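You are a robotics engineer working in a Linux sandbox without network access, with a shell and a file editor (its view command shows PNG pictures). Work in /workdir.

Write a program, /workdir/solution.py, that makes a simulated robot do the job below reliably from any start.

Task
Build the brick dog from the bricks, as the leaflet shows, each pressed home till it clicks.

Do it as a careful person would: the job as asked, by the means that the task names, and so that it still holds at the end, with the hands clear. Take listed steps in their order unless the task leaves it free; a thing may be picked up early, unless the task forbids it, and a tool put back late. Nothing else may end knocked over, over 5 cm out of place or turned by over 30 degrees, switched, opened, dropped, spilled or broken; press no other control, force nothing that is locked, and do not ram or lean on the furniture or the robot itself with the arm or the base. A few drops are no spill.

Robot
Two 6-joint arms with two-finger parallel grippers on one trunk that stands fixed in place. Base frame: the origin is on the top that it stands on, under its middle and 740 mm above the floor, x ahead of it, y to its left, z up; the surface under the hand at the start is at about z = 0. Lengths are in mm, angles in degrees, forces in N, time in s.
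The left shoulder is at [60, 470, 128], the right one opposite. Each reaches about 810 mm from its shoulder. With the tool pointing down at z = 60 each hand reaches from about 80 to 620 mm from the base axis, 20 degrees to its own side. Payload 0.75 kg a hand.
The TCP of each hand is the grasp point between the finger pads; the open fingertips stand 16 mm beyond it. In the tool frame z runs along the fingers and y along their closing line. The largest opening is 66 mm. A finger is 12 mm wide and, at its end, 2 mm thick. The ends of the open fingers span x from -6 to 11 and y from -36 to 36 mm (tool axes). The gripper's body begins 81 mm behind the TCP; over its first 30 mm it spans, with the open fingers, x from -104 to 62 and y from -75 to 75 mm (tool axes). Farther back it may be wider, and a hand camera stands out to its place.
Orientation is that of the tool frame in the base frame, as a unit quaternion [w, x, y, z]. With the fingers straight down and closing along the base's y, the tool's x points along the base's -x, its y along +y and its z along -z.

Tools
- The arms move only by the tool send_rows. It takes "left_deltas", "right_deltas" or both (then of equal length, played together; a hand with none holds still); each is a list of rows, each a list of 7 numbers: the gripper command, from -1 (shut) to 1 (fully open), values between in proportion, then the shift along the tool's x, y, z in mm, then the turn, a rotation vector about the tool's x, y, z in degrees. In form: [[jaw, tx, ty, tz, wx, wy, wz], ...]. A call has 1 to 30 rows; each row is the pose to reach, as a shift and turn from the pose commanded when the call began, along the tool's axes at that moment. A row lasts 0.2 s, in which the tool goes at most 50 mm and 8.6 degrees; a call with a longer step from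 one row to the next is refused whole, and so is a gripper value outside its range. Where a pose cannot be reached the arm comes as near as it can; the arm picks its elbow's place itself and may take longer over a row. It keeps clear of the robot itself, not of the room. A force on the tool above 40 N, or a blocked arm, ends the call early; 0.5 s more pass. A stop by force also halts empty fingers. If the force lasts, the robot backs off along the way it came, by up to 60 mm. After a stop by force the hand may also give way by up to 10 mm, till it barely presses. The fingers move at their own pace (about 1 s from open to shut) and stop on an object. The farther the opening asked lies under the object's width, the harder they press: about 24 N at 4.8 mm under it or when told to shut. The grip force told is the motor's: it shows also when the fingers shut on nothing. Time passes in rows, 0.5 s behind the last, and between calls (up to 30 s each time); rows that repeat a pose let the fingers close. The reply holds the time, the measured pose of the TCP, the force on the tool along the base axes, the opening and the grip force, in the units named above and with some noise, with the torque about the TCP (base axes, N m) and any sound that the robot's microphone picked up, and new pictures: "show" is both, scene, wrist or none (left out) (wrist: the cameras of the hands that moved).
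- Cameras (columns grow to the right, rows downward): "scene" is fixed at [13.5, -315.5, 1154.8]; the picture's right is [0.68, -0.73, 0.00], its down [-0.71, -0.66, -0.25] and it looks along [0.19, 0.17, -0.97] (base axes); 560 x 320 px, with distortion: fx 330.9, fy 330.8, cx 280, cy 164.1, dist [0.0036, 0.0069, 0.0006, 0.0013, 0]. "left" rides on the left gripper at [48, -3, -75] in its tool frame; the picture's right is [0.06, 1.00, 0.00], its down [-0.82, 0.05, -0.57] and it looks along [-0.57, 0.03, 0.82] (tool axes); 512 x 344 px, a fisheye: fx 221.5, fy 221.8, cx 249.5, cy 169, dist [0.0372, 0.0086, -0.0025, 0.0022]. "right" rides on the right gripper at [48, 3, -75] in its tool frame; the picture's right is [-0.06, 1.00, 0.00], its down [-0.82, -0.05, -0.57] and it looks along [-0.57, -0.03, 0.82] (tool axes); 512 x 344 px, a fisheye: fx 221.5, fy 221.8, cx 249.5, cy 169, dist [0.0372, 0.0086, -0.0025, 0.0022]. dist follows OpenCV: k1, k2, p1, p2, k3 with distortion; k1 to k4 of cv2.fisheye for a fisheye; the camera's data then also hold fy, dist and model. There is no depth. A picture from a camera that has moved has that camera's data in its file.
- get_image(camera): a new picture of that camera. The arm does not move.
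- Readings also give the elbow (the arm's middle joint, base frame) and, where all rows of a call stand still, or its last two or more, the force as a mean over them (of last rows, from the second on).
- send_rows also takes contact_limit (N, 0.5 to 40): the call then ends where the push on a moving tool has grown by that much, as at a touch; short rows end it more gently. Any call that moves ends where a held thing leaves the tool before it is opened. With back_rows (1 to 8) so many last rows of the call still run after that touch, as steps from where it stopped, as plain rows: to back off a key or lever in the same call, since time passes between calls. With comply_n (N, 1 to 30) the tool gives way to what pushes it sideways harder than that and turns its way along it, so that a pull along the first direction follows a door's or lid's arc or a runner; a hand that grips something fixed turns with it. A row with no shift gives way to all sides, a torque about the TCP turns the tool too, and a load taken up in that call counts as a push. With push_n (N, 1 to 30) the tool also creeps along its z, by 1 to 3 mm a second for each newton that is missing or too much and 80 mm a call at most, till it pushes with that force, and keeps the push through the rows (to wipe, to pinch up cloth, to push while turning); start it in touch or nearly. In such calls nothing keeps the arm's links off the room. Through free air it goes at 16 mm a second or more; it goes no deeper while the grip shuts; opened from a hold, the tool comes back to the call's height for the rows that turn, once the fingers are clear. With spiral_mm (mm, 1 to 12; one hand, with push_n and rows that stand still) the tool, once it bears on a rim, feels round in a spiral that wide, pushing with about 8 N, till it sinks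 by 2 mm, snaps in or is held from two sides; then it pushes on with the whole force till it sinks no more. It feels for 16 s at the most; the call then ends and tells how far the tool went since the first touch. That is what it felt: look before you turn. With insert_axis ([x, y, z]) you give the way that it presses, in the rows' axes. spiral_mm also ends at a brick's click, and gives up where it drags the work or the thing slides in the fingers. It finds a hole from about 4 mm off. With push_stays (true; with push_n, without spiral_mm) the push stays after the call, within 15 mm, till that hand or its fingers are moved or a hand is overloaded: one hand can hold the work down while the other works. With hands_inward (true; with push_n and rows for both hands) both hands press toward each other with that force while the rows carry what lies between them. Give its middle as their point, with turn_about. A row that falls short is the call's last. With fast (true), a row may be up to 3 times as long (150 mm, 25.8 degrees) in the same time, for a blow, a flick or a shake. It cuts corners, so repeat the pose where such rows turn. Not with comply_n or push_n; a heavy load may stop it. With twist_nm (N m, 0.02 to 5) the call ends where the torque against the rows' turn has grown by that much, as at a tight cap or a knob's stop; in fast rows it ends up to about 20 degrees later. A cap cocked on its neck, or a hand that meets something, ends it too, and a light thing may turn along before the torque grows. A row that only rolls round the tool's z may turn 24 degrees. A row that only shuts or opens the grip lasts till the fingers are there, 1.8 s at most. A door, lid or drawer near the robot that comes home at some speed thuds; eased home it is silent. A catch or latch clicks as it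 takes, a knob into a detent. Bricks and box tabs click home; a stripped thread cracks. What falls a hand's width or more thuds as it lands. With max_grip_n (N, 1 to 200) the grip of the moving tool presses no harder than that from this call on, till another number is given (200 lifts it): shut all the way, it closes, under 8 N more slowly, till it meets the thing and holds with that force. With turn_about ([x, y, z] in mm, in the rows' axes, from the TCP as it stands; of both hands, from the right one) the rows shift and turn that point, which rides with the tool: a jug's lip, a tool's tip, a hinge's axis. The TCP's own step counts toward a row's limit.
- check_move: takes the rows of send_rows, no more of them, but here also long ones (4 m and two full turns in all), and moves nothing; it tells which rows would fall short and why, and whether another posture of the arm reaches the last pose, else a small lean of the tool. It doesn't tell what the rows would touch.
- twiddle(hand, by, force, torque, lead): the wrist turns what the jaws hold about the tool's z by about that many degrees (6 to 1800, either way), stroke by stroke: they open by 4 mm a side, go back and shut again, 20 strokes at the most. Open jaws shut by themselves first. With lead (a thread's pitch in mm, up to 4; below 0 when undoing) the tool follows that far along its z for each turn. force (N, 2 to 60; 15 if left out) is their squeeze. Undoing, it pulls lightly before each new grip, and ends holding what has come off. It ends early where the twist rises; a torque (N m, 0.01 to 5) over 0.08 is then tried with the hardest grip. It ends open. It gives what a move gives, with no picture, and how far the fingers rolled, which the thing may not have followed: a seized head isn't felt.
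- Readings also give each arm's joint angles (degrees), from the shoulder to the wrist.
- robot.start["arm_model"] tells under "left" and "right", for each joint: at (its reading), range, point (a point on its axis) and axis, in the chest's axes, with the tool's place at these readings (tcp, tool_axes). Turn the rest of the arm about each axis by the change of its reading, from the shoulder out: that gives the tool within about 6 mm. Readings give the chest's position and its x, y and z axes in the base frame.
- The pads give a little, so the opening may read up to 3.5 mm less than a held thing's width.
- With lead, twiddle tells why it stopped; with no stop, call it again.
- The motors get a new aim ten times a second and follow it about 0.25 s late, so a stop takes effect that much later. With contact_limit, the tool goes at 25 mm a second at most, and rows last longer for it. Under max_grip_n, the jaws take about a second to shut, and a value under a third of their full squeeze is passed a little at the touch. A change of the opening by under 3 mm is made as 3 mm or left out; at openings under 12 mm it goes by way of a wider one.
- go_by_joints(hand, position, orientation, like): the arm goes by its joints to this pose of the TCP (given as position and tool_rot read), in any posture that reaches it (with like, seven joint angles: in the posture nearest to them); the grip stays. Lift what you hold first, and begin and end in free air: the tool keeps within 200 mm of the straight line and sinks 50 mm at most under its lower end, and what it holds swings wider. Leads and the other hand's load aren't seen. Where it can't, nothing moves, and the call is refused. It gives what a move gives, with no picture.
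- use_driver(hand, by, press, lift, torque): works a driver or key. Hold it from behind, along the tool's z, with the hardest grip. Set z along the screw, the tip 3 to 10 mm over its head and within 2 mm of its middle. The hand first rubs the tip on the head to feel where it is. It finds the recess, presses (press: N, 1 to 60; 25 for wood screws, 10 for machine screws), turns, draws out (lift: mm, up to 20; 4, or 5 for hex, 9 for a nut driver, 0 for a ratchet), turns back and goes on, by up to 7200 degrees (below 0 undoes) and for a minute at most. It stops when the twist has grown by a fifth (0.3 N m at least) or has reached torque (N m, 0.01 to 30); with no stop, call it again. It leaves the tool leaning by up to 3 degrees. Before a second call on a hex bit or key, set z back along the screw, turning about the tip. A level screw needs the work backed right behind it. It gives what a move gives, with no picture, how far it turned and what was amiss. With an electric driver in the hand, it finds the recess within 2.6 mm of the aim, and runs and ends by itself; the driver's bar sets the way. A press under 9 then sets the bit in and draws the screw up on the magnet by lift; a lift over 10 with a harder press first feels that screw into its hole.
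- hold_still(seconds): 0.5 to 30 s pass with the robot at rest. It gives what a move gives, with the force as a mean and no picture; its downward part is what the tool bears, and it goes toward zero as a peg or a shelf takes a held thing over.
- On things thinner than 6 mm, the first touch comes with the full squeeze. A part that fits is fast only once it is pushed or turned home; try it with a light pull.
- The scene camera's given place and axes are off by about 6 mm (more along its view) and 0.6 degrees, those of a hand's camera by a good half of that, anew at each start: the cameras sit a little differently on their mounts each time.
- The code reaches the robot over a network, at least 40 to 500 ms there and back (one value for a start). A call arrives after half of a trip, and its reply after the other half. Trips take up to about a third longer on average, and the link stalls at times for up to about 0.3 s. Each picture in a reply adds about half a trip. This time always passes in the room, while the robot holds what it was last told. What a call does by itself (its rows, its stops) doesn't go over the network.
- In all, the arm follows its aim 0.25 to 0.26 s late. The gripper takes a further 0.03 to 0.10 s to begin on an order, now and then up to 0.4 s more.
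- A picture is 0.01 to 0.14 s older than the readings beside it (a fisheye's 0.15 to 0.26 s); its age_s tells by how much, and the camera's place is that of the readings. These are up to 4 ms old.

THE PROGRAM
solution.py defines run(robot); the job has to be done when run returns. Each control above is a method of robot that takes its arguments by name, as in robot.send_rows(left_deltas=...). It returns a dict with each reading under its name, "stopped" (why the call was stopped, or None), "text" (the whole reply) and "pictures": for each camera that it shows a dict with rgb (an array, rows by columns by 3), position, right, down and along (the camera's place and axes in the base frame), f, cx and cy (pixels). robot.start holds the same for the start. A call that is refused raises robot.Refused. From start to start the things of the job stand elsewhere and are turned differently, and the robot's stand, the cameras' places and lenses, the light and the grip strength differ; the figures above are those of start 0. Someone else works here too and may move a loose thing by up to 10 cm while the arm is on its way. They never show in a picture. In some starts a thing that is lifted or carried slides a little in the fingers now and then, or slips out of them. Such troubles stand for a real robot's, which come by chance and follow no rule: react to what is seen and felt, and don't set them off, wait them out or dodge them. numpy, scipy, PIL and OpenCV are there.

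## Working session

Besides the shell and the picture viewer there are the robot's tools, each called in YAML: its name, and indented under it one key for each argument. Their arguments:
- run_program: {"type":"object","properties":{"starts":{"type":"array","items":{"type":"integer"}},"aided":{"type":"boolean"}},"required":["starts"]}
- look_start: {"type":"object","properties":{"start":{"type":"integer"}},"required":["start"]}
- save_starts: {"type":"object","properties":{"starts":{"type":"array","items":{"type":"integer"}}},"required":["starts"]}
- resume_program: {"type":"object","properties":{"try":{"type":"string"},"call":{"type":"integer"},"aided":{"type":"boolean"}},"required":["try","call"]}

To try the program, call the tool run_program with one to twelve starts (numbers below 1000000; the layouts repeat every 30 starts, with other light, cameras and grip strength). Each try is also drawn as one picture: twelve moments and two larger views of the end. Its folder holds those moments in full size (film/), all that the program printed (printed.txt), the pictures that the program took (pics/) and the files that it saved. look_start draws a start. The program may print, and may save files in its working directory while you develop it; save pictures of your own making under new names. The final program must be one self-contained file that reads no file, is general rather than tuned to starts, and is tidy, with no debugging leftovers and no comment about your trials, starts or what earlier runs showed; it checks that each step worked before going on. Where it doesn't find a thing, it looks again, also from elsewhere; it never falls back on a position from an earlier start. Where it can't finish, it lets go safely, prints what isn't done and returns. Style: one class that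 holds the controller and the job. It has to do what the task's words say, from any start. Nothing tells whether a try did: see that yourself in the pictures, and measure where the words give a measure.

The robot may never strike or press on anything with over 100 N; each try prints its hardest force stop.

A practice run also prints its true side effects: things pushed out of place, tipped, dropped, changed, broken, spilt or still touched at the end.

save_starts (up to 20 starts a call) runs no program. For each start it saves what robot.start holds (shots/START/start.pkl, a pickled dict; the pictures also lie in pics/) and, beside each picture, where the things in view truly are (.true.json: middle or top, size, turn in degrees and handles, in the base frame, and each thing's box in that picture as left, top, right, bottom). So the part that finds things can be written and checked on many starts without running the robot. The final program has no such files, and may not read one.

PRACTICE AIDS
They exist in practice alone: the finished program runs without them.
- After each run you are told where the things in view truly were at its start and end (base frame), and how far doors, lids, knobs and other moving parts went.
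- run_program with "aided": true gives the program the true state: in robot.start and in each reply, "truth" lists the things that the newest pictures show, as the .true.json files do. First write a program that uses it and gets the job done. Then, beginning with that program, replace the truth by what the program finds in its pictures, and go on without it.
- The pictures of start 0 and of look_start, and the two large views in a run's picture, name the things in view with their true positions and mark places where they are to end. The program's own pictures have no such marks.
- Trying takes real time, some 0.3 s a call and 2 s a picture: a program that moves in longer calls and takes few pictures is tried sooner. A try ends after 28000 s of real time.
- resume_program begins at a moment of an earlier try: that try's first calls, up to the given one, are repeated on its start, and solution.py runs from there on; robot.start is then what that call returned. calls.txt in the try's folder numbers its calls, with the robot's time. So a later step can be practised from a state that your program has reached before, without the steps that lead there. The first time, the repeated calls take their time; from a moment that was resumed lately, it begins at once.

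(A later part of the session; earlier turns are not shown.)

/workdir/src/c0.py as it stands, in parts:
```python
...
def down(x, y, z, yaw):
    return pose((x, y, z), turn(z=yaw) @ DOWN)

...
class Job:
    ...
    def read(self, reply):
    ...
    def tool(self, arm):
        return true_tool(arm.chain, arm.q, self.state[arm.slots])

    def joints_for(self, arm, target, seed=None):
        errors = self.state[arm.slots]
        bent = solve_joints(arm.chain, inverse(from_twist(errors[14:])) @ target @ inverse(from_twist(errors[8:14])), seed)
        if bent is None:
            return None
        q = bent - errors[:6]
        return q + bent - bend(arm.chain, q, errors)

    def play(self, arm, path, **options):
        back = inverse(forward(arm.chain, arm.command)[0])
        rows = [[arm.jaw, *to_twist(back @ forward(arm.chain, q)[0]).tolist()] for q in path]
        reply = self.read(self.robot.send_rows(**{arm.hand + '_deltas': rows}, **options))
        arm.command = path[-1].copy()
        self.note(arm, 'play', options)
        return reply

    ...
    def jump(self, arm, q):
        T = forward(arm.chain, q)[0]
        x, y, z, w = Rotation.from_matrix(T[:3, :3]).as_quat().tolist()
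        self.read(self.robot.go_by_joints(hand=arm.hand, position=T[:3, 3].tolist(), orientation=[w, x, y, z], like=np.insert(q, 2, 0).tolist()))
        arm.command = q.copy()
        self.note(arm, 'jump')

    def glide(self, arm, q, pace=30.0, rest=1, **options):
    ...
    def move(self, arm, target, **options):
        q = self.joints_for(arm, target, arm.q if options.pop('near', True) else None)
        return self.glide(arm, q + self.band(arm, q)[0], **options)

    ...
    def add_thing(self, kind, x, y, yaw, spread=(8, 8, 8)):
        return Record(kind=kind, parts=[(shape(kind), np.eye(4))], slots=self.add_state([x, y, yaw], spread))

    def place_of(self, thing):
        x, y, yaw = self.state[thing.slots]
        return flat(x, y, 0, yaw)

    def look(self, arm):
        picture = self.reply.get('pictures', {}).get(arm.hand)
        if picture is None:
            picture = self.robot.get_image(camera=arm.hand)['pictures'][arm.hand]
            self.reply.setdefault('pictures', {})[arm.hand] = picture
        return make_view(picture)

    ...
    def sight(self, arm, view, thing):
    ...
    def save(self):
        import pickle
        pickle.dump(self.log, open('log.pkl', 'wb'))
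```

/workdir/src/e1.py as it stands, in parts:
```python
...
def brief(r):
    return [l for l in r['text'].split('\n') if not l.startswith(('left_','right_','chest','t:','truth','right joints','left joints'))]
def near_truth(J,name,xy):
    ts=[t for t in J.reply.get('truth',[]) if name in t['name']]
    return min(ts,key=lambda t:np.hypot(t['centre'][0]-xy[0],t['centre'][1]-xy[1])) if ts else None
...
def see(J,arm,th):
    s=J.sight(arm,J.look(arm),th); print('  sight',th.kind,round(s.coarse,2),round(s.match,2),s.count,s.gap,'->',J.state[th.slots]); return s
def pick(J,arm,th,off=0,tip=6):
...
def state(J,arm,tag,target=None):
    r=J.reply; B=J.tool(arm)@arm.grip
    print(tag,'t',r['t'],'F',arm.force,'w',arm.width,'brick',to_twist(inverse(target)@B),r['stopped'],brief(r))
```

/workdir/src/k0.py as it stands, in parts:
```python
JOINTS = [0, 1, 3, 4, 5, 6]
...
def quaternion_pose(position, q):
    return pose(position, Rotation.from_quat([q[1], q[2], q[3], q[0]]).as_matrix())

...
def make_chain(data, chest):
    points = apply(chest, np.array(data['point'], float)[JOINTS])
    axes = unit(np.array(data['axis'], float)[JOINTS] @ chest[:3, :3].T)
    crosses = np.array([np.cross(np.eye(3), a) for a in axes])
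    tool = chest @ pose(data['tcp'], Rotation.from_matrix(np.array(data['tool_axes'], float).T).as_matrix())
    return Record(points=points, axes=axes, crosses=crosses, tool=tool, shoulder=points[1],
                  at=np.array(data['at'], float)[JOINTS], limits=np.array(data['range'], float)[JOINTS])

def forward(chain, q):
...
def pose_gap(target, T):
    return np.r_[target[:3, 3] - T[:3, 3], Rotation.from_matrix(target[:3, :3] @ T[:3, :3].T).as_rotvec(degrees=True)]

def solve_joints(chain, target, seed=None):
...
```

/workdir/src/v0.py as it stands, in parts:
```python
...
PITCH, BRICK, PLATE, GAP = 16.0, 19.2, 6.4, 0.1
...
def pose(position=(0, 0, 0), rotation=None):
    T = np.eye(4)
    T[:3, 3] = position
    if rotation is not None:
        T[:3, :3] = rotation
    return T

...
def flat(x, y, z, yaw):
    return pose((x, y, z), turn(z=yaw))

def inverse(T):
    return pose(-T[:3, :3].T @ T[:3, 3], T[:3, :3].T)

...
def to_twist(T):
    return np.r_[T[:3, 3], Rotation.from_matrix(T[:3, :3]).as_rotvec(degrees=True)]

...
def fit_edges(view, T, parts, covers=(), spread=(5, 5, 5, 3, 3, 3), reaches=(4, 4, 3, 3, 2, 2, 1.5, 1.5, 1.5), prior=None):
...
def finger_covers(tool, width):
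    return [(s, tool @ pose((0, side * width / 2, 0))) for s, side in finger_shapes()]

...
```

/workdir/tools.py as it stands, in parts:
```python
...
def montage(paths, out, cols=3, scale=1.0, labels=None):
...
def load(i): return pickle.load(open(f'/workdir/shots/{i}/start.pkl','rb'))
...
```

View /workdir/tmp/a.png

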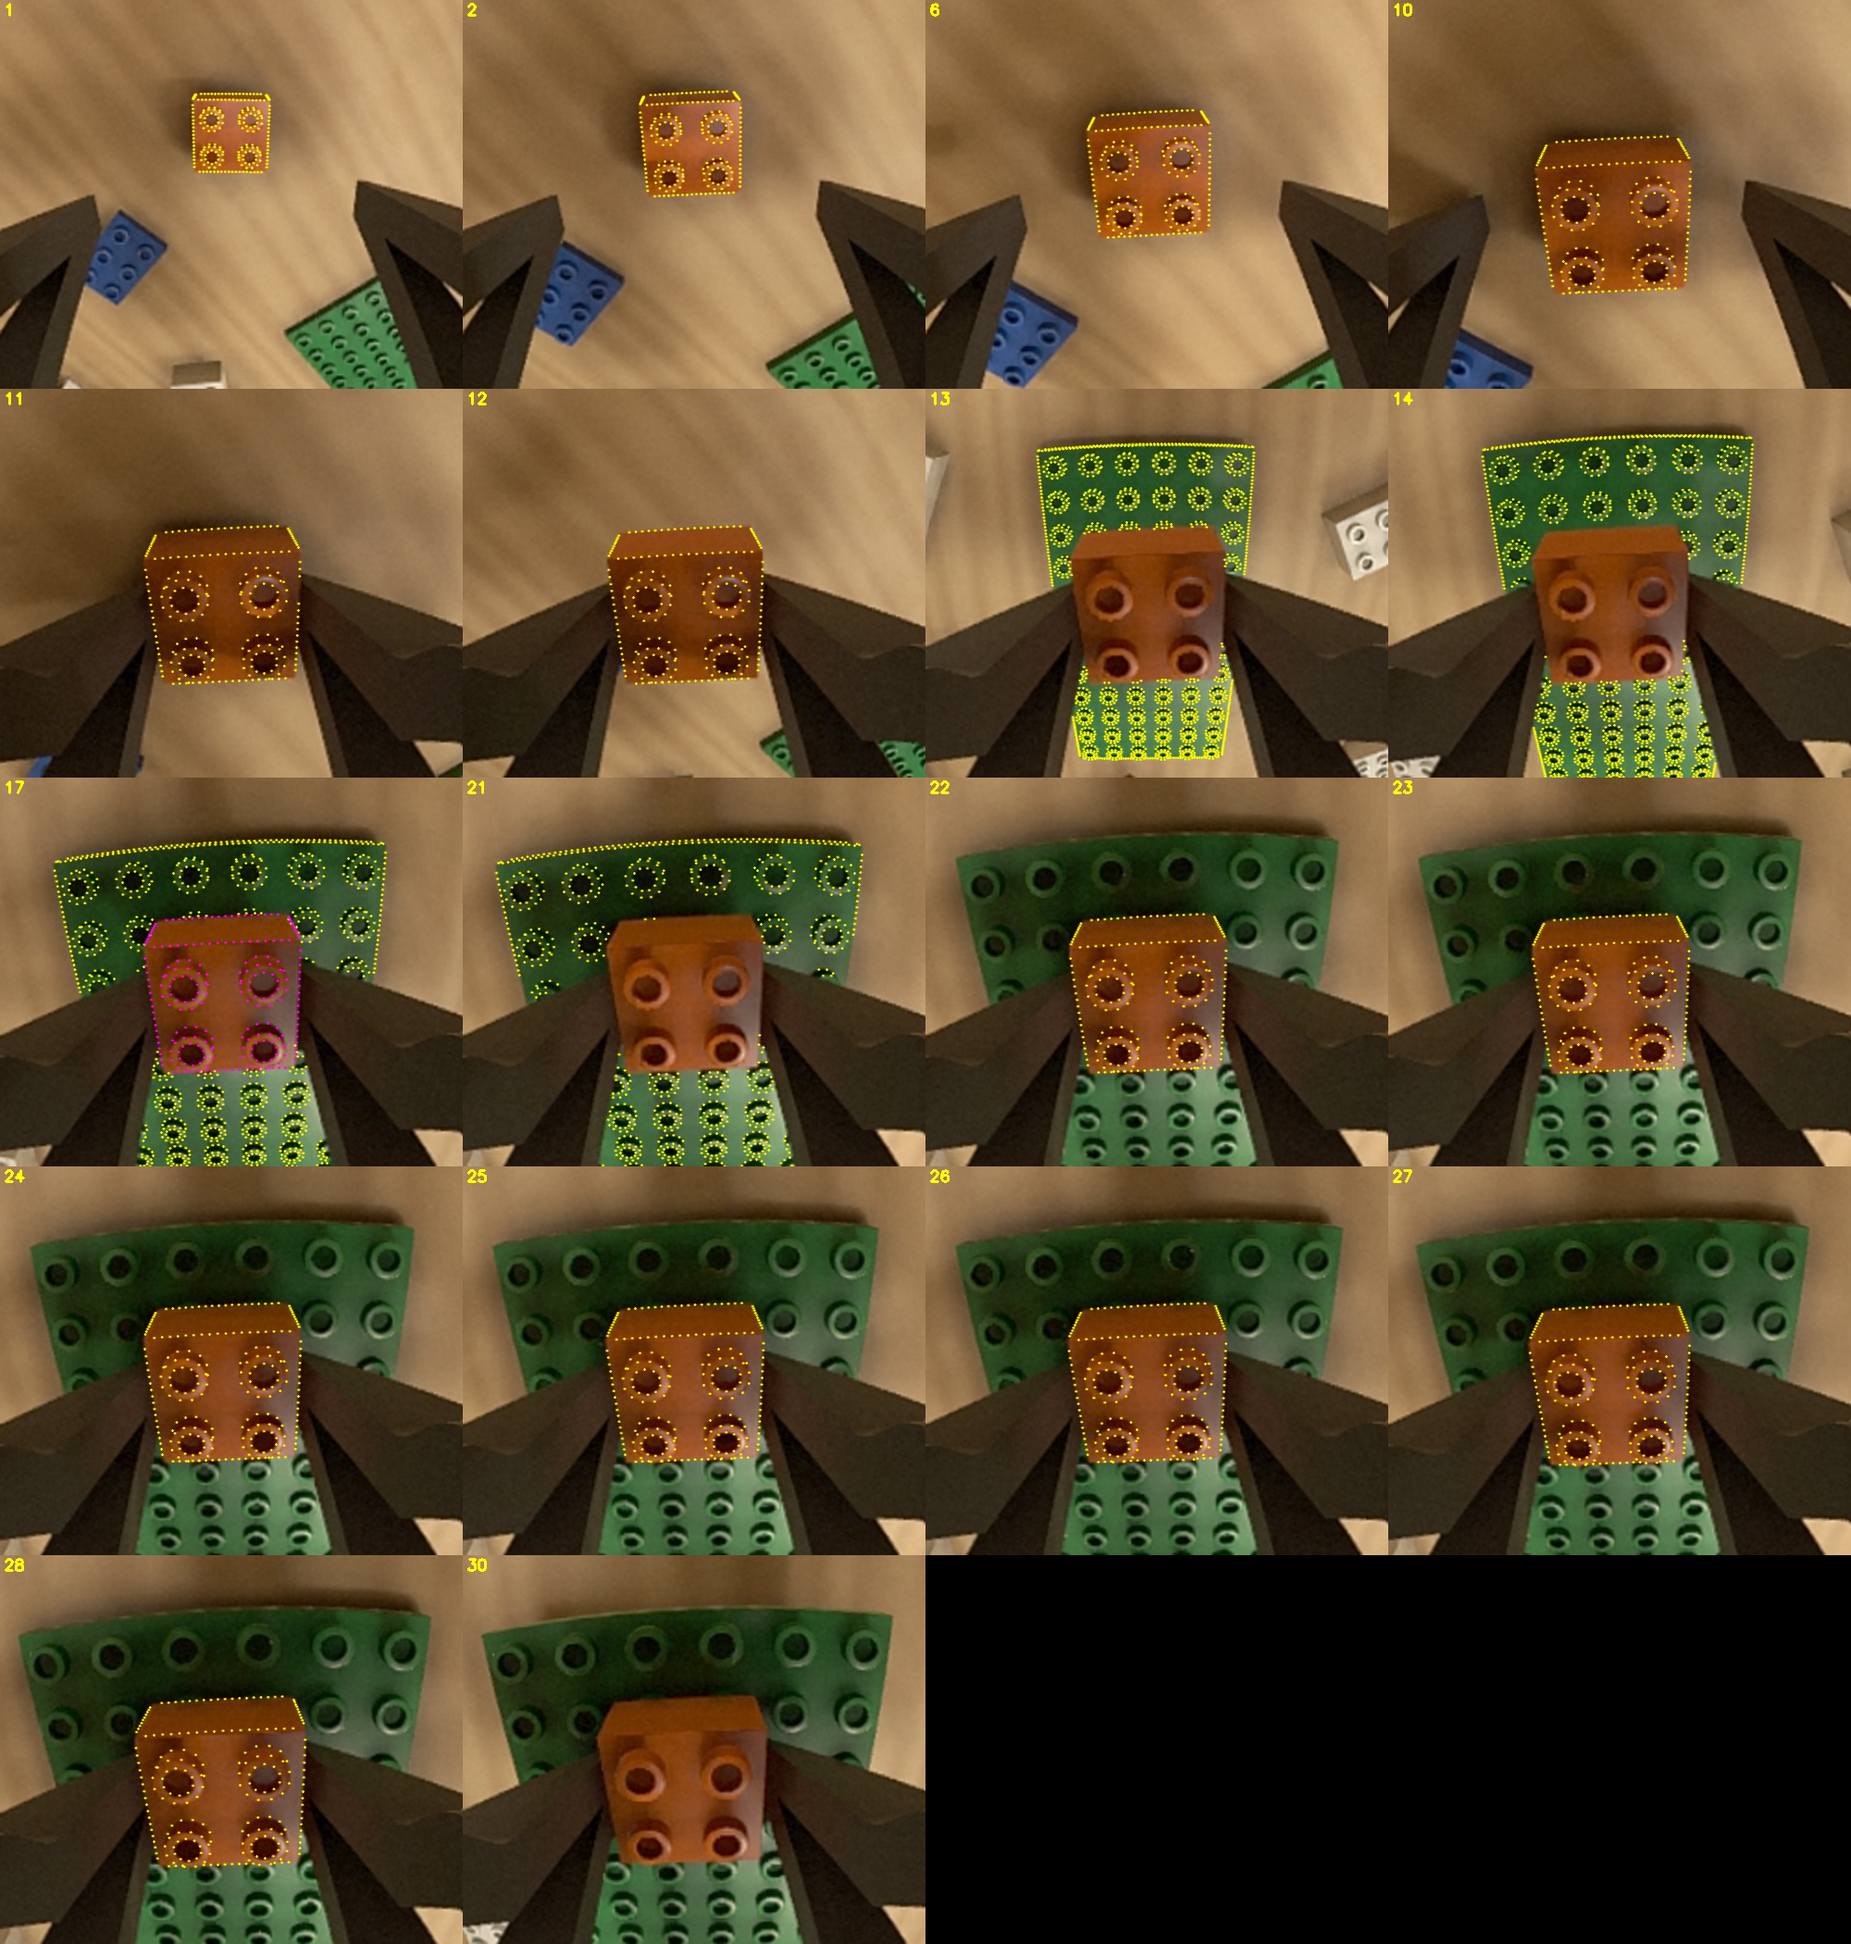

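```bash
cd /workdir
python - <<'E'
from dev import *
exec(open('src/v0.py').read()+open('src/k0.py').read())
L=pickle.load(open('runs/010_start0/log.pkl','rb'))
s0=load(0); chain=make_chain(s0['arm_model']['right'],pose((0,0,128)))
for i,l in enumerate(L[:22]):
    if 'settle' in l: print(i,'need',l['settle'][0],'left',l['settle'][1],'e',l['command']-l['q'],l['settle'][2][:3])
    else: print(i,l['what'],l['info'],'e',l['command']-l['q'])
# stiffness regression
X=[];Y=[]
for run,st in (('008_start0',0),('008_start6',6)):
  L=pickle.load(open(f'runs/{run}/log.pkl','rb'))
  for h in('right','left'):
    chain=make_chain(L[0]['reply']['arm_model'][h],pose((0,0,128)));E=[];Tq=[];Lv=[]
    for l in L[1:]:
        if l.get('hand')!=h or l.get('tag')!='v' or 'out of reach' in l['reply']['text']: continue
        r=l['reply']; T=quaternion_pose(r[h+'_position'],r[h+'_tool_rot']); q=solve_joints(chain,T,np.array(r[h+'_joint angles'])[JOINTS]); e=solve_joints(chain,l['cmd'],q)-q
        J=forward(chain,q)[1]; W=np.r_[np.array(r[h+'_wrist_force'])*0.001*180/np.pi,r[h+'_torque']]
        if np.abs(e).max()<3: E.append(e);Tq.append(J.T@W);Lv.append(J[2]*180/np.pi)
    E=np.array(E);Tq=np.array(Tq);Lv=np.array(Lv)
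    out=[]
    for j in range(6):
        A=np.c_[E[:,j],np.ones(len(E))] if j not in(1,2) else np.c_[E[:,j],Lv[:,j]/1000]
        c=np.linalg.lstsq(A,Tq[:,j],rcond=None)[0]; out.append('%.2f %.2f (%.2f)'%(c[0],c[1],np.std(A@c-Tq[:,j])))
    print(st,h,out)
E
```

```text
0 jump None e [-0.05 -1.29  0.23 -0.1  -0.28 -0.04]
1 play {'show': 'wrist'} e [-0.17 -1.08  0.17 -0.07 -0.24 -0.21]
2 play {'show': 'wrist'} e [ 0.03  0.16 -0.16  0.06 -0.2   0.37]
3 need [ 0.08  2.78  3.11 -0.03 -6.03  0.61] left [ 0.13 -0.04 -0.17 -0.33  0.16  0.45] e [ 0.33 -0.16  0.14 -0.24 -0.22  0.8 ] [ 0.69 -0.2   0.85]
4 need [ 0.13 -0.04 -0.17 -0.33  0.16  0.45] left [-0.19 -0.18  0.24  0.05 -0.27 -0.73] e [ 0.14 -0.31 -0.69 -0.1   0.11  0.07] [-0.25 -0.74 -0.19]
5 need [-0.19 -0.18  0.24  0.05 -0.27 -0.73] left [ 0.   -0.03  0.13 -0.14 -0.23  0.2 ] e [-0.2  -1.    0.27  0.01 -0.45 -0.15] [ 0.08 -0.36 -0.38]
6 need [ 0.   -0.03  0.13 -0.14 -0.23  0.2 ] left [ 0.09 -0.01 -0.02 -0.03  0.03  0.22] e [-0.11 -0.98  0.25 -0.12 -0.42  0.3 ] [-0.02  0.33  0.13]
7 need [-0.01  3.69  2.43  0.01 -6.42  0.13] left [ 0.14  0.18 -0.31  0.07  0.2  -0.01] e [ 0.04  0.06  0.03 -0.05 -0.18  0.34] [0.96 1.01 0.35]
8 need [ 0.14  0.18 -0.31  0.07  0.2  -0.01] left [-0.06 -0.28  0.31 -0.1  -0.45 -0.09] e [ 0.14 -0.22 -0.59  0.05 -0.07  0.26] [-0.04 -0.55  0.01]
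9 need [-0.06 -0.28  0.31 -0.1  -0.45 -0.09] left [-0.06 -0.26  0.32  0.31 -0.18 -0.13] e [-0.26 -1.23  0.35  0.16 -0.36 -0.48] [-1.27  0.26 -0.08]
10 need [-0.06 -0.26  0.32  0.31 -0.18 -0.13] left [ 0.05 -0.03  0.11  0.31 -0.21  0.09] e [-0.2  -1.26  0.47  0.35 -0.57 -0.38] [-0.26  0.96 -0.28]
11 play {'show': 'wrist'} e [-0.2  -0.97  0.04  0.25 -0.1  -0.29]
12 play {'show': 'wrist'} e [-0.12 -1.11 -0.72  0.3   0.23 -0.19]
13 play {'show': 'wrist'} e [ 0.05  0.03 -0.94 -0.01  0.16 -0.25]
14 play {'show': 'wrist'} e [-0.11 -0.2   0.11  0.2  -0.15 -0.09]
15 need [-0.14  3.28  2.9   0.22 -5.43 -0.03] left [-0.16  0.09 -0.43  0.3   0.53 -0.22] e [-0.36 -0.07 -0.13  0.45  0.15 -0.27] [0.65 0.54 1.3 ]
16 need [-0.16  0.09 -0.43  0.3   0.53 -0.22] left [ 0.3  -0.16  0.11 -0.26 -0.14  0.16] e [-0.06 -0.22 -0.83  0.19  0.24 -0.19] [-0.57  0.66  0.4 ]
17 need [ 0.3  -0.16  0.11 -0.26 -0.14  0.16] left [-0.02  0.01  0.01  0.02 -0.08  0.15] e [ 0.18 -1.22 -0.11 -0.13  0.07  0.5 ] [ 0.18  0.06 -0.12]
18 need [ 0.01  1.2   1.36  0.08 -3.2   0.1 ] left [-0.36  0.05 -0.37  0.29  0.5  -0.73] e [-0.19 -0.11 -0.06  0.44  0.12 -0.38] [ 1.26 -0.45  1.22]
19 need [-0.36  0.05 -0.37  0.29  0.5  -0.73] left [-0.02 -0.07  0.17 -0.15 -0.29 -0.04] e [-0.22 -0.18 -0.76  0.29  0.09 -0.39] [ 0.32 -0.42 -0.3 ]
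20 need [-0.02 -0.07  0.17 -0.15 -0.29 -0.04] left [ 0.1  -0.07  0.16  0.13 -0.16  0.22] e [-0.1  -1.3   0.1  -0.02 -0.04 -0.13] [-0.9   0.38 -0.3 ]
21 need [ 0.1  -0.07  0.16  0.13 -0.16  0.22] left [-0.24  0.17 -0.18 -0.33  0.04  0.43] e [-0.04 -1.13 -0.08 -0.04  0.    0.05] [ 2.03 -1.15 -0.18]
0 right ['-0.06 0.03 (0.17)', '-0.75 2.83 (0.96)', '-3.41 7.59 (1.36)', '-0.43 0.01 (0.11)', '0.54 -0.69 (1.33)', '-0.10 -0.01 (0.03)']
0 left ['-0.07 -0.03 (0.15)', '-0.97 2.74 (0.89)', '-2.53 6.04 (1.39)', '-0.19 -0.02 (0.11)', '-0.94 -0.64 (1.28)', '-0.10 -0.00 (0.03)']
6 right ['-0.43 -0.04 (0.21)', '-1.28 4.11 (0.94)', '-2.53 7.57 (1.79)', '0.20 -0.01 (0.18)', '0.17 -0.78 (1.38)', '-0.08 -0.00 (0.03)']
6 left ['-0.06 0.01 (0.20)', '-1.09 2.98 (1.11)', '-3.48 8.09 (1.50)', '0.17 0.03 (0.12)', '-0.29 -0.69 (1.35)', '-0.03 -0.00 (0.03)']
```

```bash
cd /workdir && cat > src/r2.py <<'E'
def run(robot):
    J=Job(robot); arm=J.arms[1]
    try:
        J.jump(arm,J.joints_for(arm,down(300,-300,130,0)))
        q0=arm.command.copy()
        for step,rows,n in ((0.05,1,24),(0.2,4,6),(0.2,1,6),(0.6,6,2)):
            for sg in (1,-1,-1,1):
                for k in range(n):
                    d=sg*step*np.array([0.5,1.5,1.5,1,1,1])
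                    J.play(arm,[arm.command+d*(i+1)/rows for i in range(rows)]); J.log[-1]['tag']=(step,rows)
    finally: J.save()
E
cat src/v0.py src/k0.py src/c0.py src/e1.py src/r2.py > solution.py
cat > plot.py <<'E'
import cv2,numpy as np
def plot(series,W=900,H=200,title=''):
    im=np.full((H,W,3),255,np.uint8); cols=[(200,0,0),(0,0,220),(0,150,0),(0,0,0),(180,0,180),(0,160,200)]
    ys=np.concatenate([np.asarray(s,float) for s in series]); lo,hi=ys.min(),ys.max()+1e-9; n=max(len(s) for s in series)
    for s,c in zip(series,cols*5):
        p=np.c_[np.arange(len(s))/(n-1)*(W-50)+45,(hi-np.asarray(s))/(hi-lo)*(H-20)+10].astype(np.int32)
        cv2.polylines(im,[p],False,c,1,cv2.LINE_AA)
        for x in p: cv2.circle(im,tuple(int(v) for v in x),1,c,-1)
    cv2.putText(im,'%.2f'%hi,(0,14),0,.4,(0,0,0));cv2.putText(im,'%.2f'%lo,(0,H-4),0,.4,(0,0,0));cv2.putText(im,title,(0,H//2),0,.45,(0,0,0)); return im
E
```

```text
(no output)
```

run_program:
  starts: [0]
  aided: true

```text
start 0: the program ran to its end; ended at 152 s after 153 calls; force stops 0; side effects: none; picture: runs/011_start0/film.png
truly, at the start (base frame, mm): green base plate middle [302.0, -206.0, 5.0], turned 89.0 degrees; white two-by-four brick middle [417.0, -166.0, 12.0], turned 79.0 degrees; white two-by-four brick middle [180.0, -271.0, 12.0], turned 28.0 degrees; red round brick middle [248.0, -575.0, 12.0], turned -33.0 degrees; orange two-by-two brick middle [161.0, -353.0, 12.0], turned -154.0 degrees; orange two-by-two brick middle [300.0, -417.0, 12.0], turned 51.0 degrees; white two-by-eight brick middle [100.0, -116.0, 12.0], turned 19.0 degrees; orange two-by-two brick middle [314.0, -637.0, 12.0], turned -177.0 degrees; black two-by-three brick middle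 [162.0, 131.0, 12.0], turned 53.0 degrees; orange two-by-three brick middle [327.0, -61.0, 12.0], turned 41.0 degrees; orange two-by-two sloped brick middle [240.0, 117.0, 12.0], turned 65.0 degrees; blue two-by-three building plate middle [389.0, -401.0, 5.0], turned -170.0 degrees; white one-by-two brick middle [303.0, 122.0, 12.0], turned -92.0 degrees; white two-by-four brick middle [423.0, -288.0, 12.0], turned -121.0 degrees; orange two-by-four brick middle [282.0, 270.0, 12.0], turned 83.0 degrees; black round plate middle [178.0, -500.0, 5.0], turned 95.0 degrees
truly, at the end (base frame, mm): green base plate middle [302.0, -206.0, 5.0], turned 89.0 degrees; white two-by-four brick middle [417.0, -166.0, 12.0], turned 79.0 degrees; white two-by-four brick middle [180.0, -271.0, 12.0], turned 28.0 degrees; red round brick middle [248.0, -575.0, 12.0], turned -33.0 degrees; orange two-by-two brick middle [161.0, -353.0, 12.0], turned -154.0 degrees; orange two-by-two brick middle [300.0, -417.0, 12.0], turned 51.0 degrees; white two-by-eight brick middle [100.0, -116.0, 12.0], turned 19.0 degrees; orange two-by-two brick middle [314.0, -637.0, 12.0], turned -177.0 degrees; black two-by-three brick middle [162.0, 131.0, 12.0], turned 53.0 degrees; orange two-by-three brick middle [327.0, -61.0, 12.0], turned 41.0 degrees; orange two-by-two sloped brick middle [240.0, 117.0, 12.0], turned 65.0 degrees; blue two-by-three building plate middle [389.0, -401.0, 5.0], turned -170.0 degrees; white one-by-two brick middle [303.0, 122.0, 12.0], turned -92.0 degrees; white two-by-four brick middle [423.0, -288.0, 12.0], turned -121.0 degrees; orange two-by-four brick middle [282.0, 270.0, 12.0], turned 83.0 degrees; black round plate middle [178.0, -500.0, 5.0], turned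 95.0 degrees
```

```bash
cd /workdir && python - <<'E'
from dev import *; from plot import plot
L=pickle.load(open('runs/011_start0/log.pkl','rb'))
q=np.array([l['q'] for l in L]); c=np.array([l['command'] for l in L])
montage([plot([c[:,j]-c[0,j],q[:,j]-c[0,j]],1400,200,'j%d'%(j+1)) for j in range(6)],'tmp/a.png',1)
E
```

```text
(no output)
```

View /workdir/tmp/a.png

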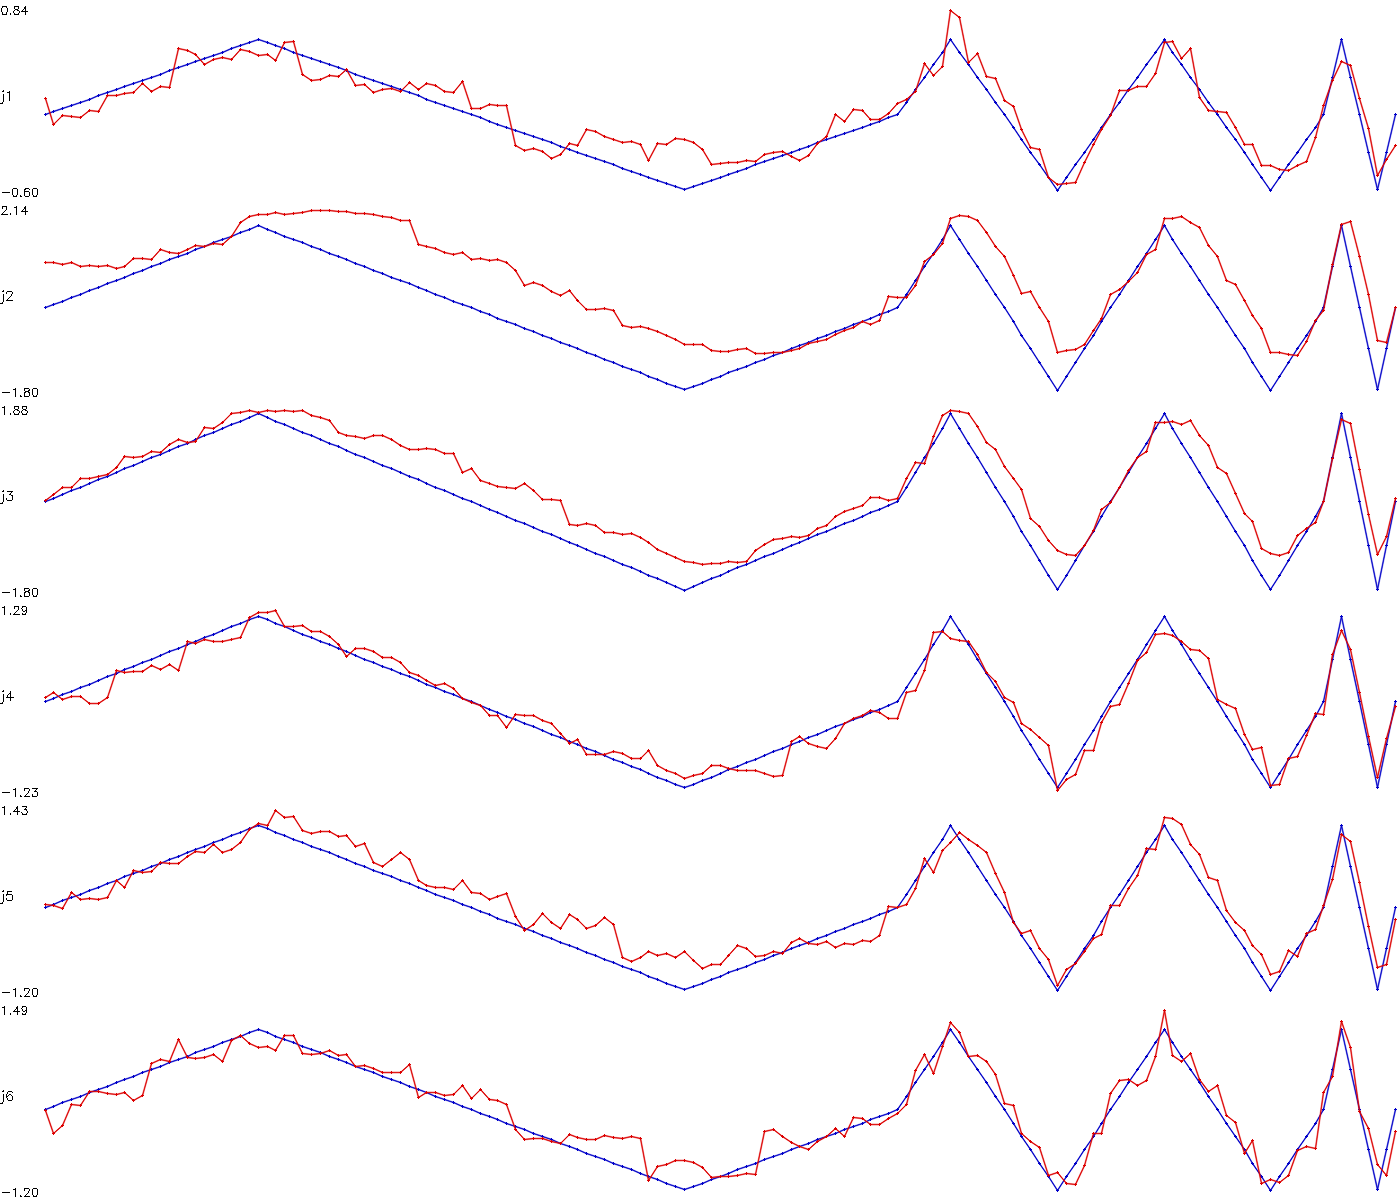

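```bash
cd /workdir && python - <<'E'
from dev import *; from plot import plot
exec(open('src/v0.py').read()+open('src/k0.py').read())
L=pickle.load(open('runs/011_start0/log.pkl','rb'))
chain=make_chain(load(0)['arm_model']['right'],pose((0,0,128)))
q=np.array([l['q'] for l in L]); c=np.array([l['command'] for l in L]); told=np.array([l['reply']['right_joint angles'] for l in L])[:,JOINTS]
print('left pos sd',np.std([l['reply']['left_position'] for l in L],0),'rot',np.std([l['reply']['left_tool_rot'] for l in L],0)*115,np.std([l['reply']['left_joint angles'] for l in L],0))
print(L[3]['reply']['right_position'],L[3]['reply']['right_tool_rot'],L[3]['reply']['right_joint angles'],L[3]['reply']['right_elbow'])
print((q-told).std(0),(q-told).mean(0))
T0=forward(chain,c[0])[0]
C=np.array([pose_gap(forward(chain,x)[0],T0) for x in c]); Q=np.array([pose_gap(forward(chain,x)[0],T0) for x in q])
montage([plot([c[:96,j]-c[0,j],told[:96,j]-c[0,j],q[:96,j]-c[0,j]],700,170,'j%d'%(j+1)) if k==0 else plot([(Q-C)[:96,j]],700,170,'xyzabc'[j]) for j in range(6) for k in (0,1)],'tmp/a.png',2)
E
```

```text
left pos sd [0.04 0.1  0.21] rot [0.02 0.02 0.   0.04] [0.03 0.04 0.   0.05 0.05 0.04 0.  ]
[298.0, -301.2, 123.6] [-0.011, 0.001, 1.0, -0.007] [35.3, -7.9, 0.0, 119.4, 0.1, 69.9, 35.2] [75.1, -460.0, 433.2]
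[0.04 0.04 0.05 0.06 0.06 0.08] [-0.03 -0.04  0.03 -0.01  0.    0.01]
```

View /workdir/tmp/a.png

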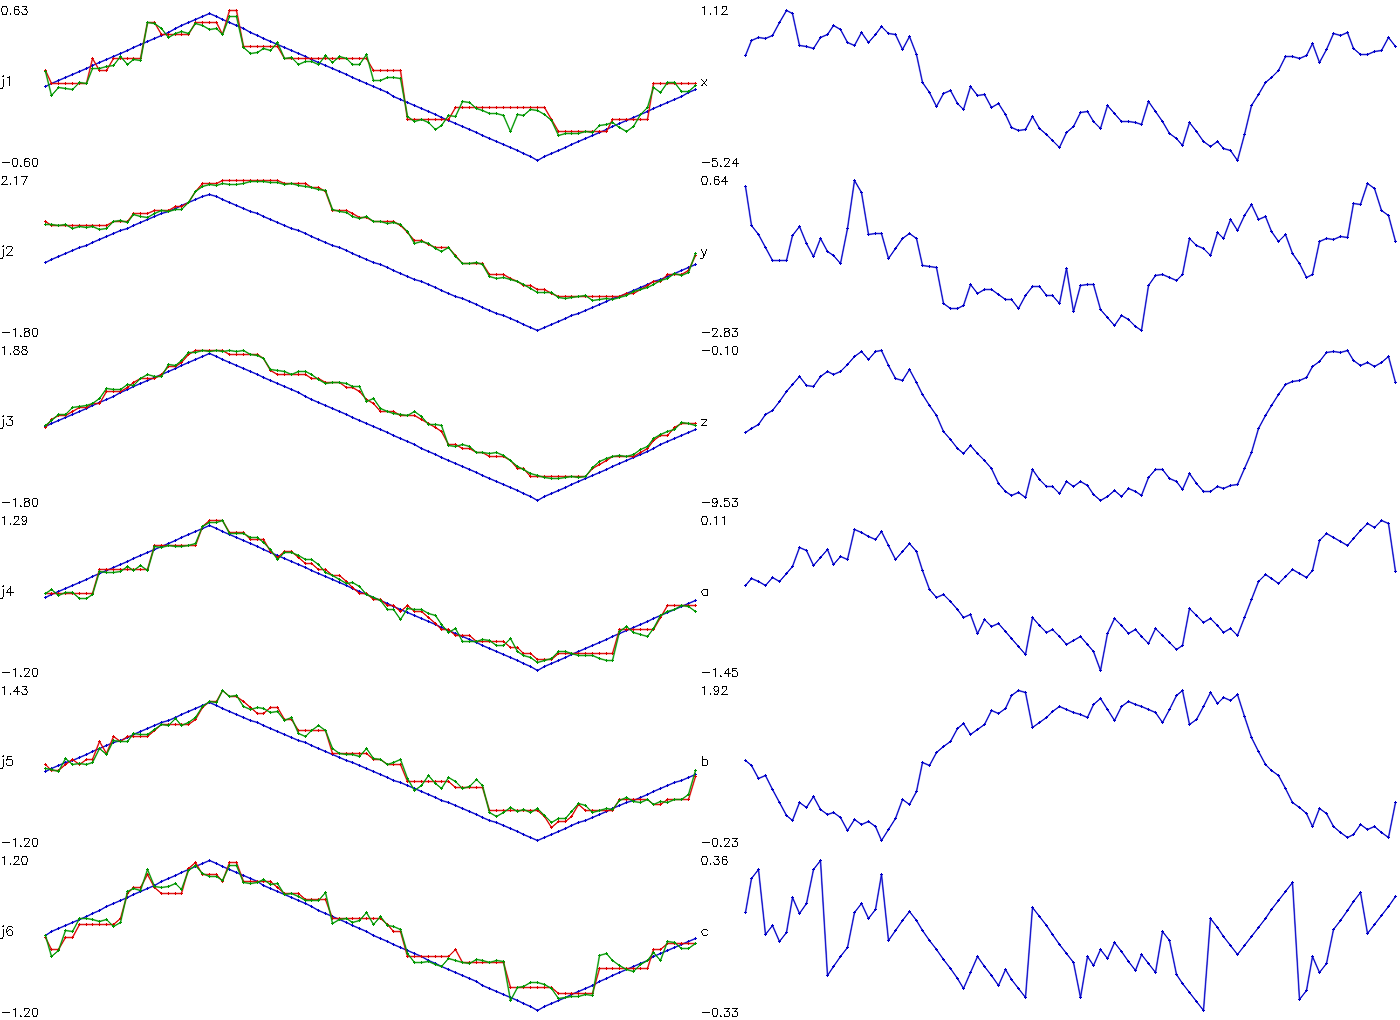

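```bash
cd /workdir
cat > src/r3.py <<'E'
def rel(J,arm,P,spot):
    v=J.look(arm); T=inverse(arm.mount)@arm.grip
    f=fit_edges(v,T,arm.held.parts,finger_covers(inverse(arm.grip),arm.width),spread=(3,3,3,3,3,3)); arm.grip=arm.mount@f.T
    J.cov[P.slots,P.slots]+=1.0
    J.sight(arm,v,P)
    return to_twist(inverse(J.place_of(P)@spot)@J.tool(arm)@arm.grip)
def run(robot):
    J=Job(robot); arm=J.arms[1]; rng=np.random.default_rng(1)
    try:
        b=J.add_thing('orange 2x2',300,-417,51-90); P=J.add_thing('base',302,-206,89)
        J.jump(arm,J.joints_for(arm,down(300,-300,200,0)))
        pick(J,arm,b,off=90,tip=8)
        spot=flat(-64,0,PLATE,-90)
        def over(z,x=0,y=0): return J.place_of(P)@spot@pose((x,y,z))@inverse(arm.grip)
        J.move(arm,over(90),show='wrist'); see(J,arm,P)
        J.move(arm,over(45),pace=15,show='wrist'); see(J,arm,P)
        for rad in (2.5,2,2,1.5,1.5,1.5,1,1,1,0.5,0.5,0,0,0,0):
            a=rng.uniform(0,6.3); x,y=rad*np.cos(a),rad*np.sin(a)
            J.move(arm,over(20,x,y),pace=8)
            q=J.joints_for(arm,over(7,x,y),arm.q); J.glide(arm,q+[0,-.2,0,0,-.2,0],pace=3,show='wrist'); g=rel(J,arm,P,spot)
            lead=arm.command-arm.q
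            q=J.joints_for(arm,over(-2,x,y),arm.q); r=J.glide(arm,q+lead+[0,0,0,0,0,0],pace=2,show='wrist'); h=rel(J,arm,P,spot)
            print('aim %.1f %.1f'%(x,y),'hover',g[:3],'touch',h,'F',arm.force,J.state[P.slots],brief(r))
            if h[2]<2.5: break
        lead=arm.command-arm.q
        for k in range(12):
            lever=forward(arm.chain,arm.q)[1][2]; d=-np.array([0,lever[1],lever[2]*1.0,0,0,0])/np.linalg.norm(lever[1:3])**2*3.0
            r=J.glide(arm,arm.command+d,pace=1,rest=0,show='wrist'); h=rel(J,arm,P,spot)
            print('press',h,'F',arm.force,'e',arm.command-arm.q,'grip z %.2f'%arm.grip[2,3],J.state[P.slots],brief(r))
            if 'click' in r['text'] or r['stopped']: break
        print(near_truth(J,'two-by-two',(300,-270)))
    finally: J.save()
E
cat src/v0.py src/k0.py src/c0.py src/e1.py src/r3.py > solution.py
```

```text
(no output)
```

run_program:
  starts: [0]
  aided: true

```text
start 0: the program ran to its end; ended at 123 s after 69 calls; force stops 1, the hardest at 40 N; side effects: beagle is still touched; picture: runs/012_start0/film.png
truly, at the start (base frame, mm): green base plate middle [302.0, -206.0, 5.0], turned 89.0 degrees; white two-by-four brick middle [417.0, -166.0, 12.0], turned 79.0 degrees; white two-by-four brick middle [180.0, -271.0, 12.0], turned 28.0 degrees; red round brick middle [248.0, -575.0, 12.0], turned -33.0 degrees; orange two-by-two brick middle [161.0, -353.0, 12.0], turned -154.0 degrees; orange two-by-two brick middle [300.0, -417.0, 12.0], turned 51.0 degrees; white two-by-eight brick middle [100.0, -116.0, 12.0], turned 19.0 degrees; orange two-by-two brick middle [314.0, -637.0, 12.0], turned -177.0 degrees; black two-by-three brick middle [162.0, 131.0, 12.0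], turned 53.0 degrees; orange two-by-three brick middle [327.0, -61.0, 12.0], turned 41.0 degrees; orange two-by-two sloped brick middle [240.0, 117.0, 12.0], turned 65.0 degrees; blue two-by-three building plate middle [389.0, -401.0, 5.0], turned -170.0 degrees; white one-by-two brick middle [303.0, 122.0, 12.0], turned -92.0 degrees; white two-by-four brick middle [423.0, -288.0, 12.0], turned -121.0 degrees; orange two-by-four brick middle [282.0, 270.0, 12.0], turned 83.0 degrees; black round plate middle [178.0, -500.0, 5.0], turned 95.0 degrees
truly, at the end (base frame, mm): green base plate middle [292.0, -213.0, 5.0], turned 85.0 degrees; white two-by-four brick middle [417.0, -166.0, 12.0], turned 79.0 degrees; white two-by-four brick middle [180.0, -271.0, 12.0], turned 28.0 degrees; red round brick middle [248.0, -575.0, 12.0], turned -33.0 degrees; orange two-by-two brick middle [161.0, -353.0, 12.0], turned -154.0 degrees; orange two-by-two brick middle [289.0, -276.0, 22.0], turned 84.0 degrees; white two-by-eight brick middle [100.0, -116.0, 12.0], turned 19.0 degrees; orange two-by-two brick middle [314.0, -637.0, 12.0], turned -177.0 degrees; black two-by-three brick middle [162.0, 131.0, 12.0], turned 53.0 degrees; orange two-by-three brick middle [327.0, -61.0, 12.0], turned 41.0 degrees; orange two-by-two sloped brick middle [240.0, 117.0, 12.0], turned 65.0 degrees; blue two-by-three building plate middle [389.0, -401.0, 5.0], turned -170.0 degrees; white one-by-two brick middle [303.0, 122.0, 12.0], turned -92.0 degrees; white two-by-four brick middle [423.0, -288.0, 12.0], turned -121.0 degrees; orange two-by-four brick middle [282.0, 270.0, 12.0], turned 83.0 degrees; orange two-by-two brick middle [543.0, 267.0, 12.0], turned 76.0 degrees
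.9 hover [1.98 0.28 7.14] touch [ 1.86  0.45  4.03 -0.09 -0.1  -0.27] F [-1.4 -1.2 21.9] [ 299.72 -206.55   87.3 ] []
aim -0.8 0.5 hover [1.12 0.54 4.59] touch [ 1.19  0.66  3.87 -0.21  0.15  0.08] F [-8.  -6.6 22.4] [ 298.59 -207.     87.5 ] []
aim -0.9 -0.3 hover [1.18 1.01 7.07] touch [ 0.67  1.22  3.95 -0.36 -0.4  -0.15] F [-0.8 -0.5 19.2] [ 297.68 -208.13   86.89] []
aim 0.5 0.1 hover [1.35 0.91 7.18] touch [ 1.3   0.7   3.93 -0.04  0.   -0.09] F [-2.6 -2.5 22.1] [ 298.25 -207.7    86.6 ] []
aim 0.0 -0.5 hover [2.94 1.77 8.33] touch [ 2.76  1.33  4.12 -0.27 -0.24 -0.18] F [-0.7 -1.5 23.1] [ 295.97 -209.73   86.35] []
aim -0.0 -0.0 hover [2.76 1.87 7.2 ] touch [ 1.5   1.46  4.14  0.04 -0.48 -0.29] F [-0.3 -1.6 22.5] [ 294.76 -210.55   86.13] []
aim -0.0 0.0 hover [2.34 1.71 8.09] touch [1.57 0.73 4.16 0.04 0.19 0.18] F [-1.9 -2.  24. ] [ 294.68 -210.96   85.64] []
aim 0.0 -0.0 hover [2.38 1.44 7.35] touch [ 2.55  1.29  4.1  -0.03 -0.43 -0.08] F [-1.6 -1.  21.9] [ 292.96 -211.79   85.6 ] []
aim -0.0 0.0 hover [3.19 1.34 7.76] touch [ 2.38  1.47  4.09  0.14 -0.52 -0.01] F [-1.  -1.7 24.3] [ 291.55 -212.59   85.03] []
press [ 2.35  1.45  4.09  0.11 -0.42  0.01] F [-1.1 -2.6 23.1] e [ 0.13  1.18  0.52 -0.07 -0.15  0.2 ] grip z 26.18 [ 291.45 -212.54   85.13] []
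press [ 2.34  1.53  4.03  0.22 -0.52 -0.01] F [ 0.1 -1.3 27.6] e [ 0.05  1.49  0.8   0.16 -0.08 -0.21] grip z 26.17 [ 291.74 -212.6    84.99] []
press [ 2.37  1.48  3.62  0.13 -0.46 -0.15] F [-1.8 -2.  31.6] e [ 0.32  1.7   0.95 -0.58  0.15  0.56] grip z 25.80 [ 291.64 -212.39   85.11] []
press [ 2.38  1.49  3.5   0.05 -0.68 -0.27] F [ 0.6 -1.7 28.8] e [ 0.09  1.82  1.11 -0.25  0.55  0.23] grip z 24.56 [ 291.65 -212.21   85.09] []
press [ 2.37  1.45  3.85  0.19 -0.5  -0.17] F [-0.7  0.2 31.7] e [ 0.29  1.91  1.39 -0.68  0.6   0.61] grip z 23.18 [ 291.66 -212.19   85.04] []
press [ 2.29  1.38  3.9   0.22 -0.5  -0.4 ] F [ 1.3 -1.4 39.4] e [ 0.18  2.23  1.61 -0.45  0.74  0.09] grip z 22.87 [ 291.71 -212.13   85.  ] []
press [ 2.28  1.33  4.31  0.21 -0.32 -0.36] F [2.5 0.1 5.1] e [ 0.31  2.59  1.95 -0.65  0.61  0.35] grip z 22.81 [ 291.81 -212.17   85.03] ['stops so far: 1, the hardest at 40 N', 'stopped in row 1 (right hand): the force on the tool passed its limit at 40 N (the readings are from after the stop); the commanded pose is now the measured one']
{'name': 'orange two-by-two brick', 'centre': [289.0, -276.0, 22.0], 'size': [32.0, 32.0, 23.0], 'yaw': 84.0, 'tilt': 0, 'foot_top_z': [11.0, 34.0]}
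```

```bash
cd /workdir && grep -E "^(aim|press|\{)" runs/012_start0/printed.txt
```

```text
aim -2.5 -0.2 hover [-1.96 -0.96  4.36] touch [-1.96 -0.78  4.03 -0.03 -0.1  -0.34] F [-1.8 -3.5 21.3] [ 304.63 -203.5    87.11] []
aim 1.9 -0.6 hover [2.99 0.2  7.45] touch [ 2.44 -0.39  3.84 -0.35  0.06 -0.36] F [-4.4 -4.3 19.6] [ 304.68 -203.52   87.41] []
aim 1.2 1.6 hover [4.34 3.99 7.94] touch [ 3.64  3.7   4.03 -0.22 -0.39 -0.02] F [ 0.8  1.7 19.4] [ 301.89 -205.52   87.88] []
aim 1.4 -0.5 hover [2.07 0.48 7.45] touch [ 2.09  0.07  3.9  -0.26  0.11  0.11] F [-1.6 -2.  22.5] [ 301.91 -205.22   87.93] []
aim -0.6 1.4 hover [0.76 1.44 8.26] touch [ 0.64  1.52  4.03 -0.41 -0.41 -0.04] F [-0.9 -1.1 25.1] [ 302.66 -204.88   87.93] []
aim -1.3 0.7 hover [1.41 2.86 7.08] touch [ 0.58  1.81  4.23 -0.64 -0.39  0.19] F [-2.1 -1.5 20.2] [ 300.21 -205.84   87.55] []
aim 0.5 -0.9 hover [1.98 0.28 7.14] touch [ 1.86  0.45  4.03 -0.09 -0.1  -0.27] F [-1.4 -1.2 21.9] [ 299.72 -206.55   87.3 ] []
aim -0.8 0.5 hover [1.12 0.54 4.59] touch [ 1.19  0.66  3.87 -0.21  0.15  0.08] F [-8.  -6.6 22.4] [ 298.59 -207.     87.5 ] []
aim -0.9 -0.3 hover [1.18 1.01 7.07] touch [ 0.67  1.22  3.95 -0.36 -0.4  -0.15] F [-0.8 -0.5 19.2] [ 297.68 -208.13   86.89] []
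aim 0.5 0.1 hover [1.35 0.91 7.18] touch [ 1.3   0.7   3.93 -0.04  0.   -0.09] F [-2.6 -2.5 22.1] [ 298.25 -207.7    86.6 ] []
aim 0.0 -0.5 hover [2.94 1.77 8.33] touch [ 2.76  1.33  4.12 -0.27 -0.24 -0.18] F [-0.7 -1.5 23.1] [ 295.97 -209.73   86.35] []
aim -0.0 -0.0 hover [2.76 1.87 7.2 ] touch [ 1.5   1.46  4.14  0.04 -0.48 -0.29] F [-0.3 -1.6 22.5] [ 294.76 -210.55   86.13] []
aim -0.0 0.0 hover [2.34 1.71 8.09] touch [1.57 0.73 4.16 0.04 0.19 0.18] F [-1.9 -2.  24. ] [ 294.68 -210.96   85.64] []
aim 0.0 -0.0 hover [2.38 1.44 7.35] touch [ 2.55  1.29  4.1  -0.03 -0.43 -0.08] F [-1.6 -1.  21.9] [ 292.96 -211.79   85.6 ] []
aim -0.0 0.0 hover [3.19 1.34 7.76] touch [ 2.38  1.47  4.09  0.14 -0.52 -0.01] F [-1.  -1.7 24.3] [ 291.55 -212.59   85.03] []
press [ 2.35  1.45  4.09  0.11 -0.42  0.01] F [-1.1 -2.6 23.1] e [ 0.13  1.18  0.52 -0.07 -0.15  0.2 ] grip z 26.18 [ 291.45 -212.54   85.13] []
press [ 2.34  1.53  4.03  0.22 -0.52 -0.01] F [ 0.1 -1.3 27.6] e [ 0.05  1.49  0.8   0.16 -0.08 -0.21] grip z 26.17 [ 291.74 -212.6    84.99] []
press [ 2.37  1.48  3.62  0.13 -0.46 -0.15] F [-1.8 -2.  31.6] e [ 0.32  1.7   0.95 -0.58  0.15  0.56] grip z 25.80 [ 291.64 -212.39   85.11] []
press [ 2.38  1.49  3.5   0.05 -0.68 -0.27] F [ 0.6 -1.7 28.8] e [ 0.09  1.82  1.11 -0.25  0.55  0.23] grip z 24.56 [ 291.65 -212.21   85.09] []
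press [ 2.37  1.45  3.85  0.19 -0.5  -0.17] F [-0.7  0.2 31.7] e [ 0.29  1.91  1.39 -0.68  0.6   0.61] grip z 23.18 [ 291.66 -212.19   85.04] []
press [ 2.29  1.38  3.9   0.22 -0.5  -0.4 ] F [ 1.3 -1.4 39.4] e [ 0.18  2.23  1.61 -0.45  0.74  0.09] grip z 22.87 [ 291.71 -212.13   85.  ] []
press [ 2.28  1.33  4.31  0.21 -0.32 -0.36] F [2.5 0.1 5.1] e [ 0.31  2.59  1.95 -0.65  0.61  0.35] grip z 22.81 [ 291.81 -212.17   85.03] ['stops so far: 1, the hardest at 40 N', 'stopped in row 1 (right hand): the force on the tool passed its limit at 40 N (the readings are from after the stop); the commanded pose is now the measured one']
{'name': 'orange two-by-two brick', 'centre': [289.0, -276.0, 22.0], 'size': [32.0, 32.0, 23.0], 'yaw': 84.0, 'tilt': 0, 'foot_top_z': [11.0, 34.0]}
```

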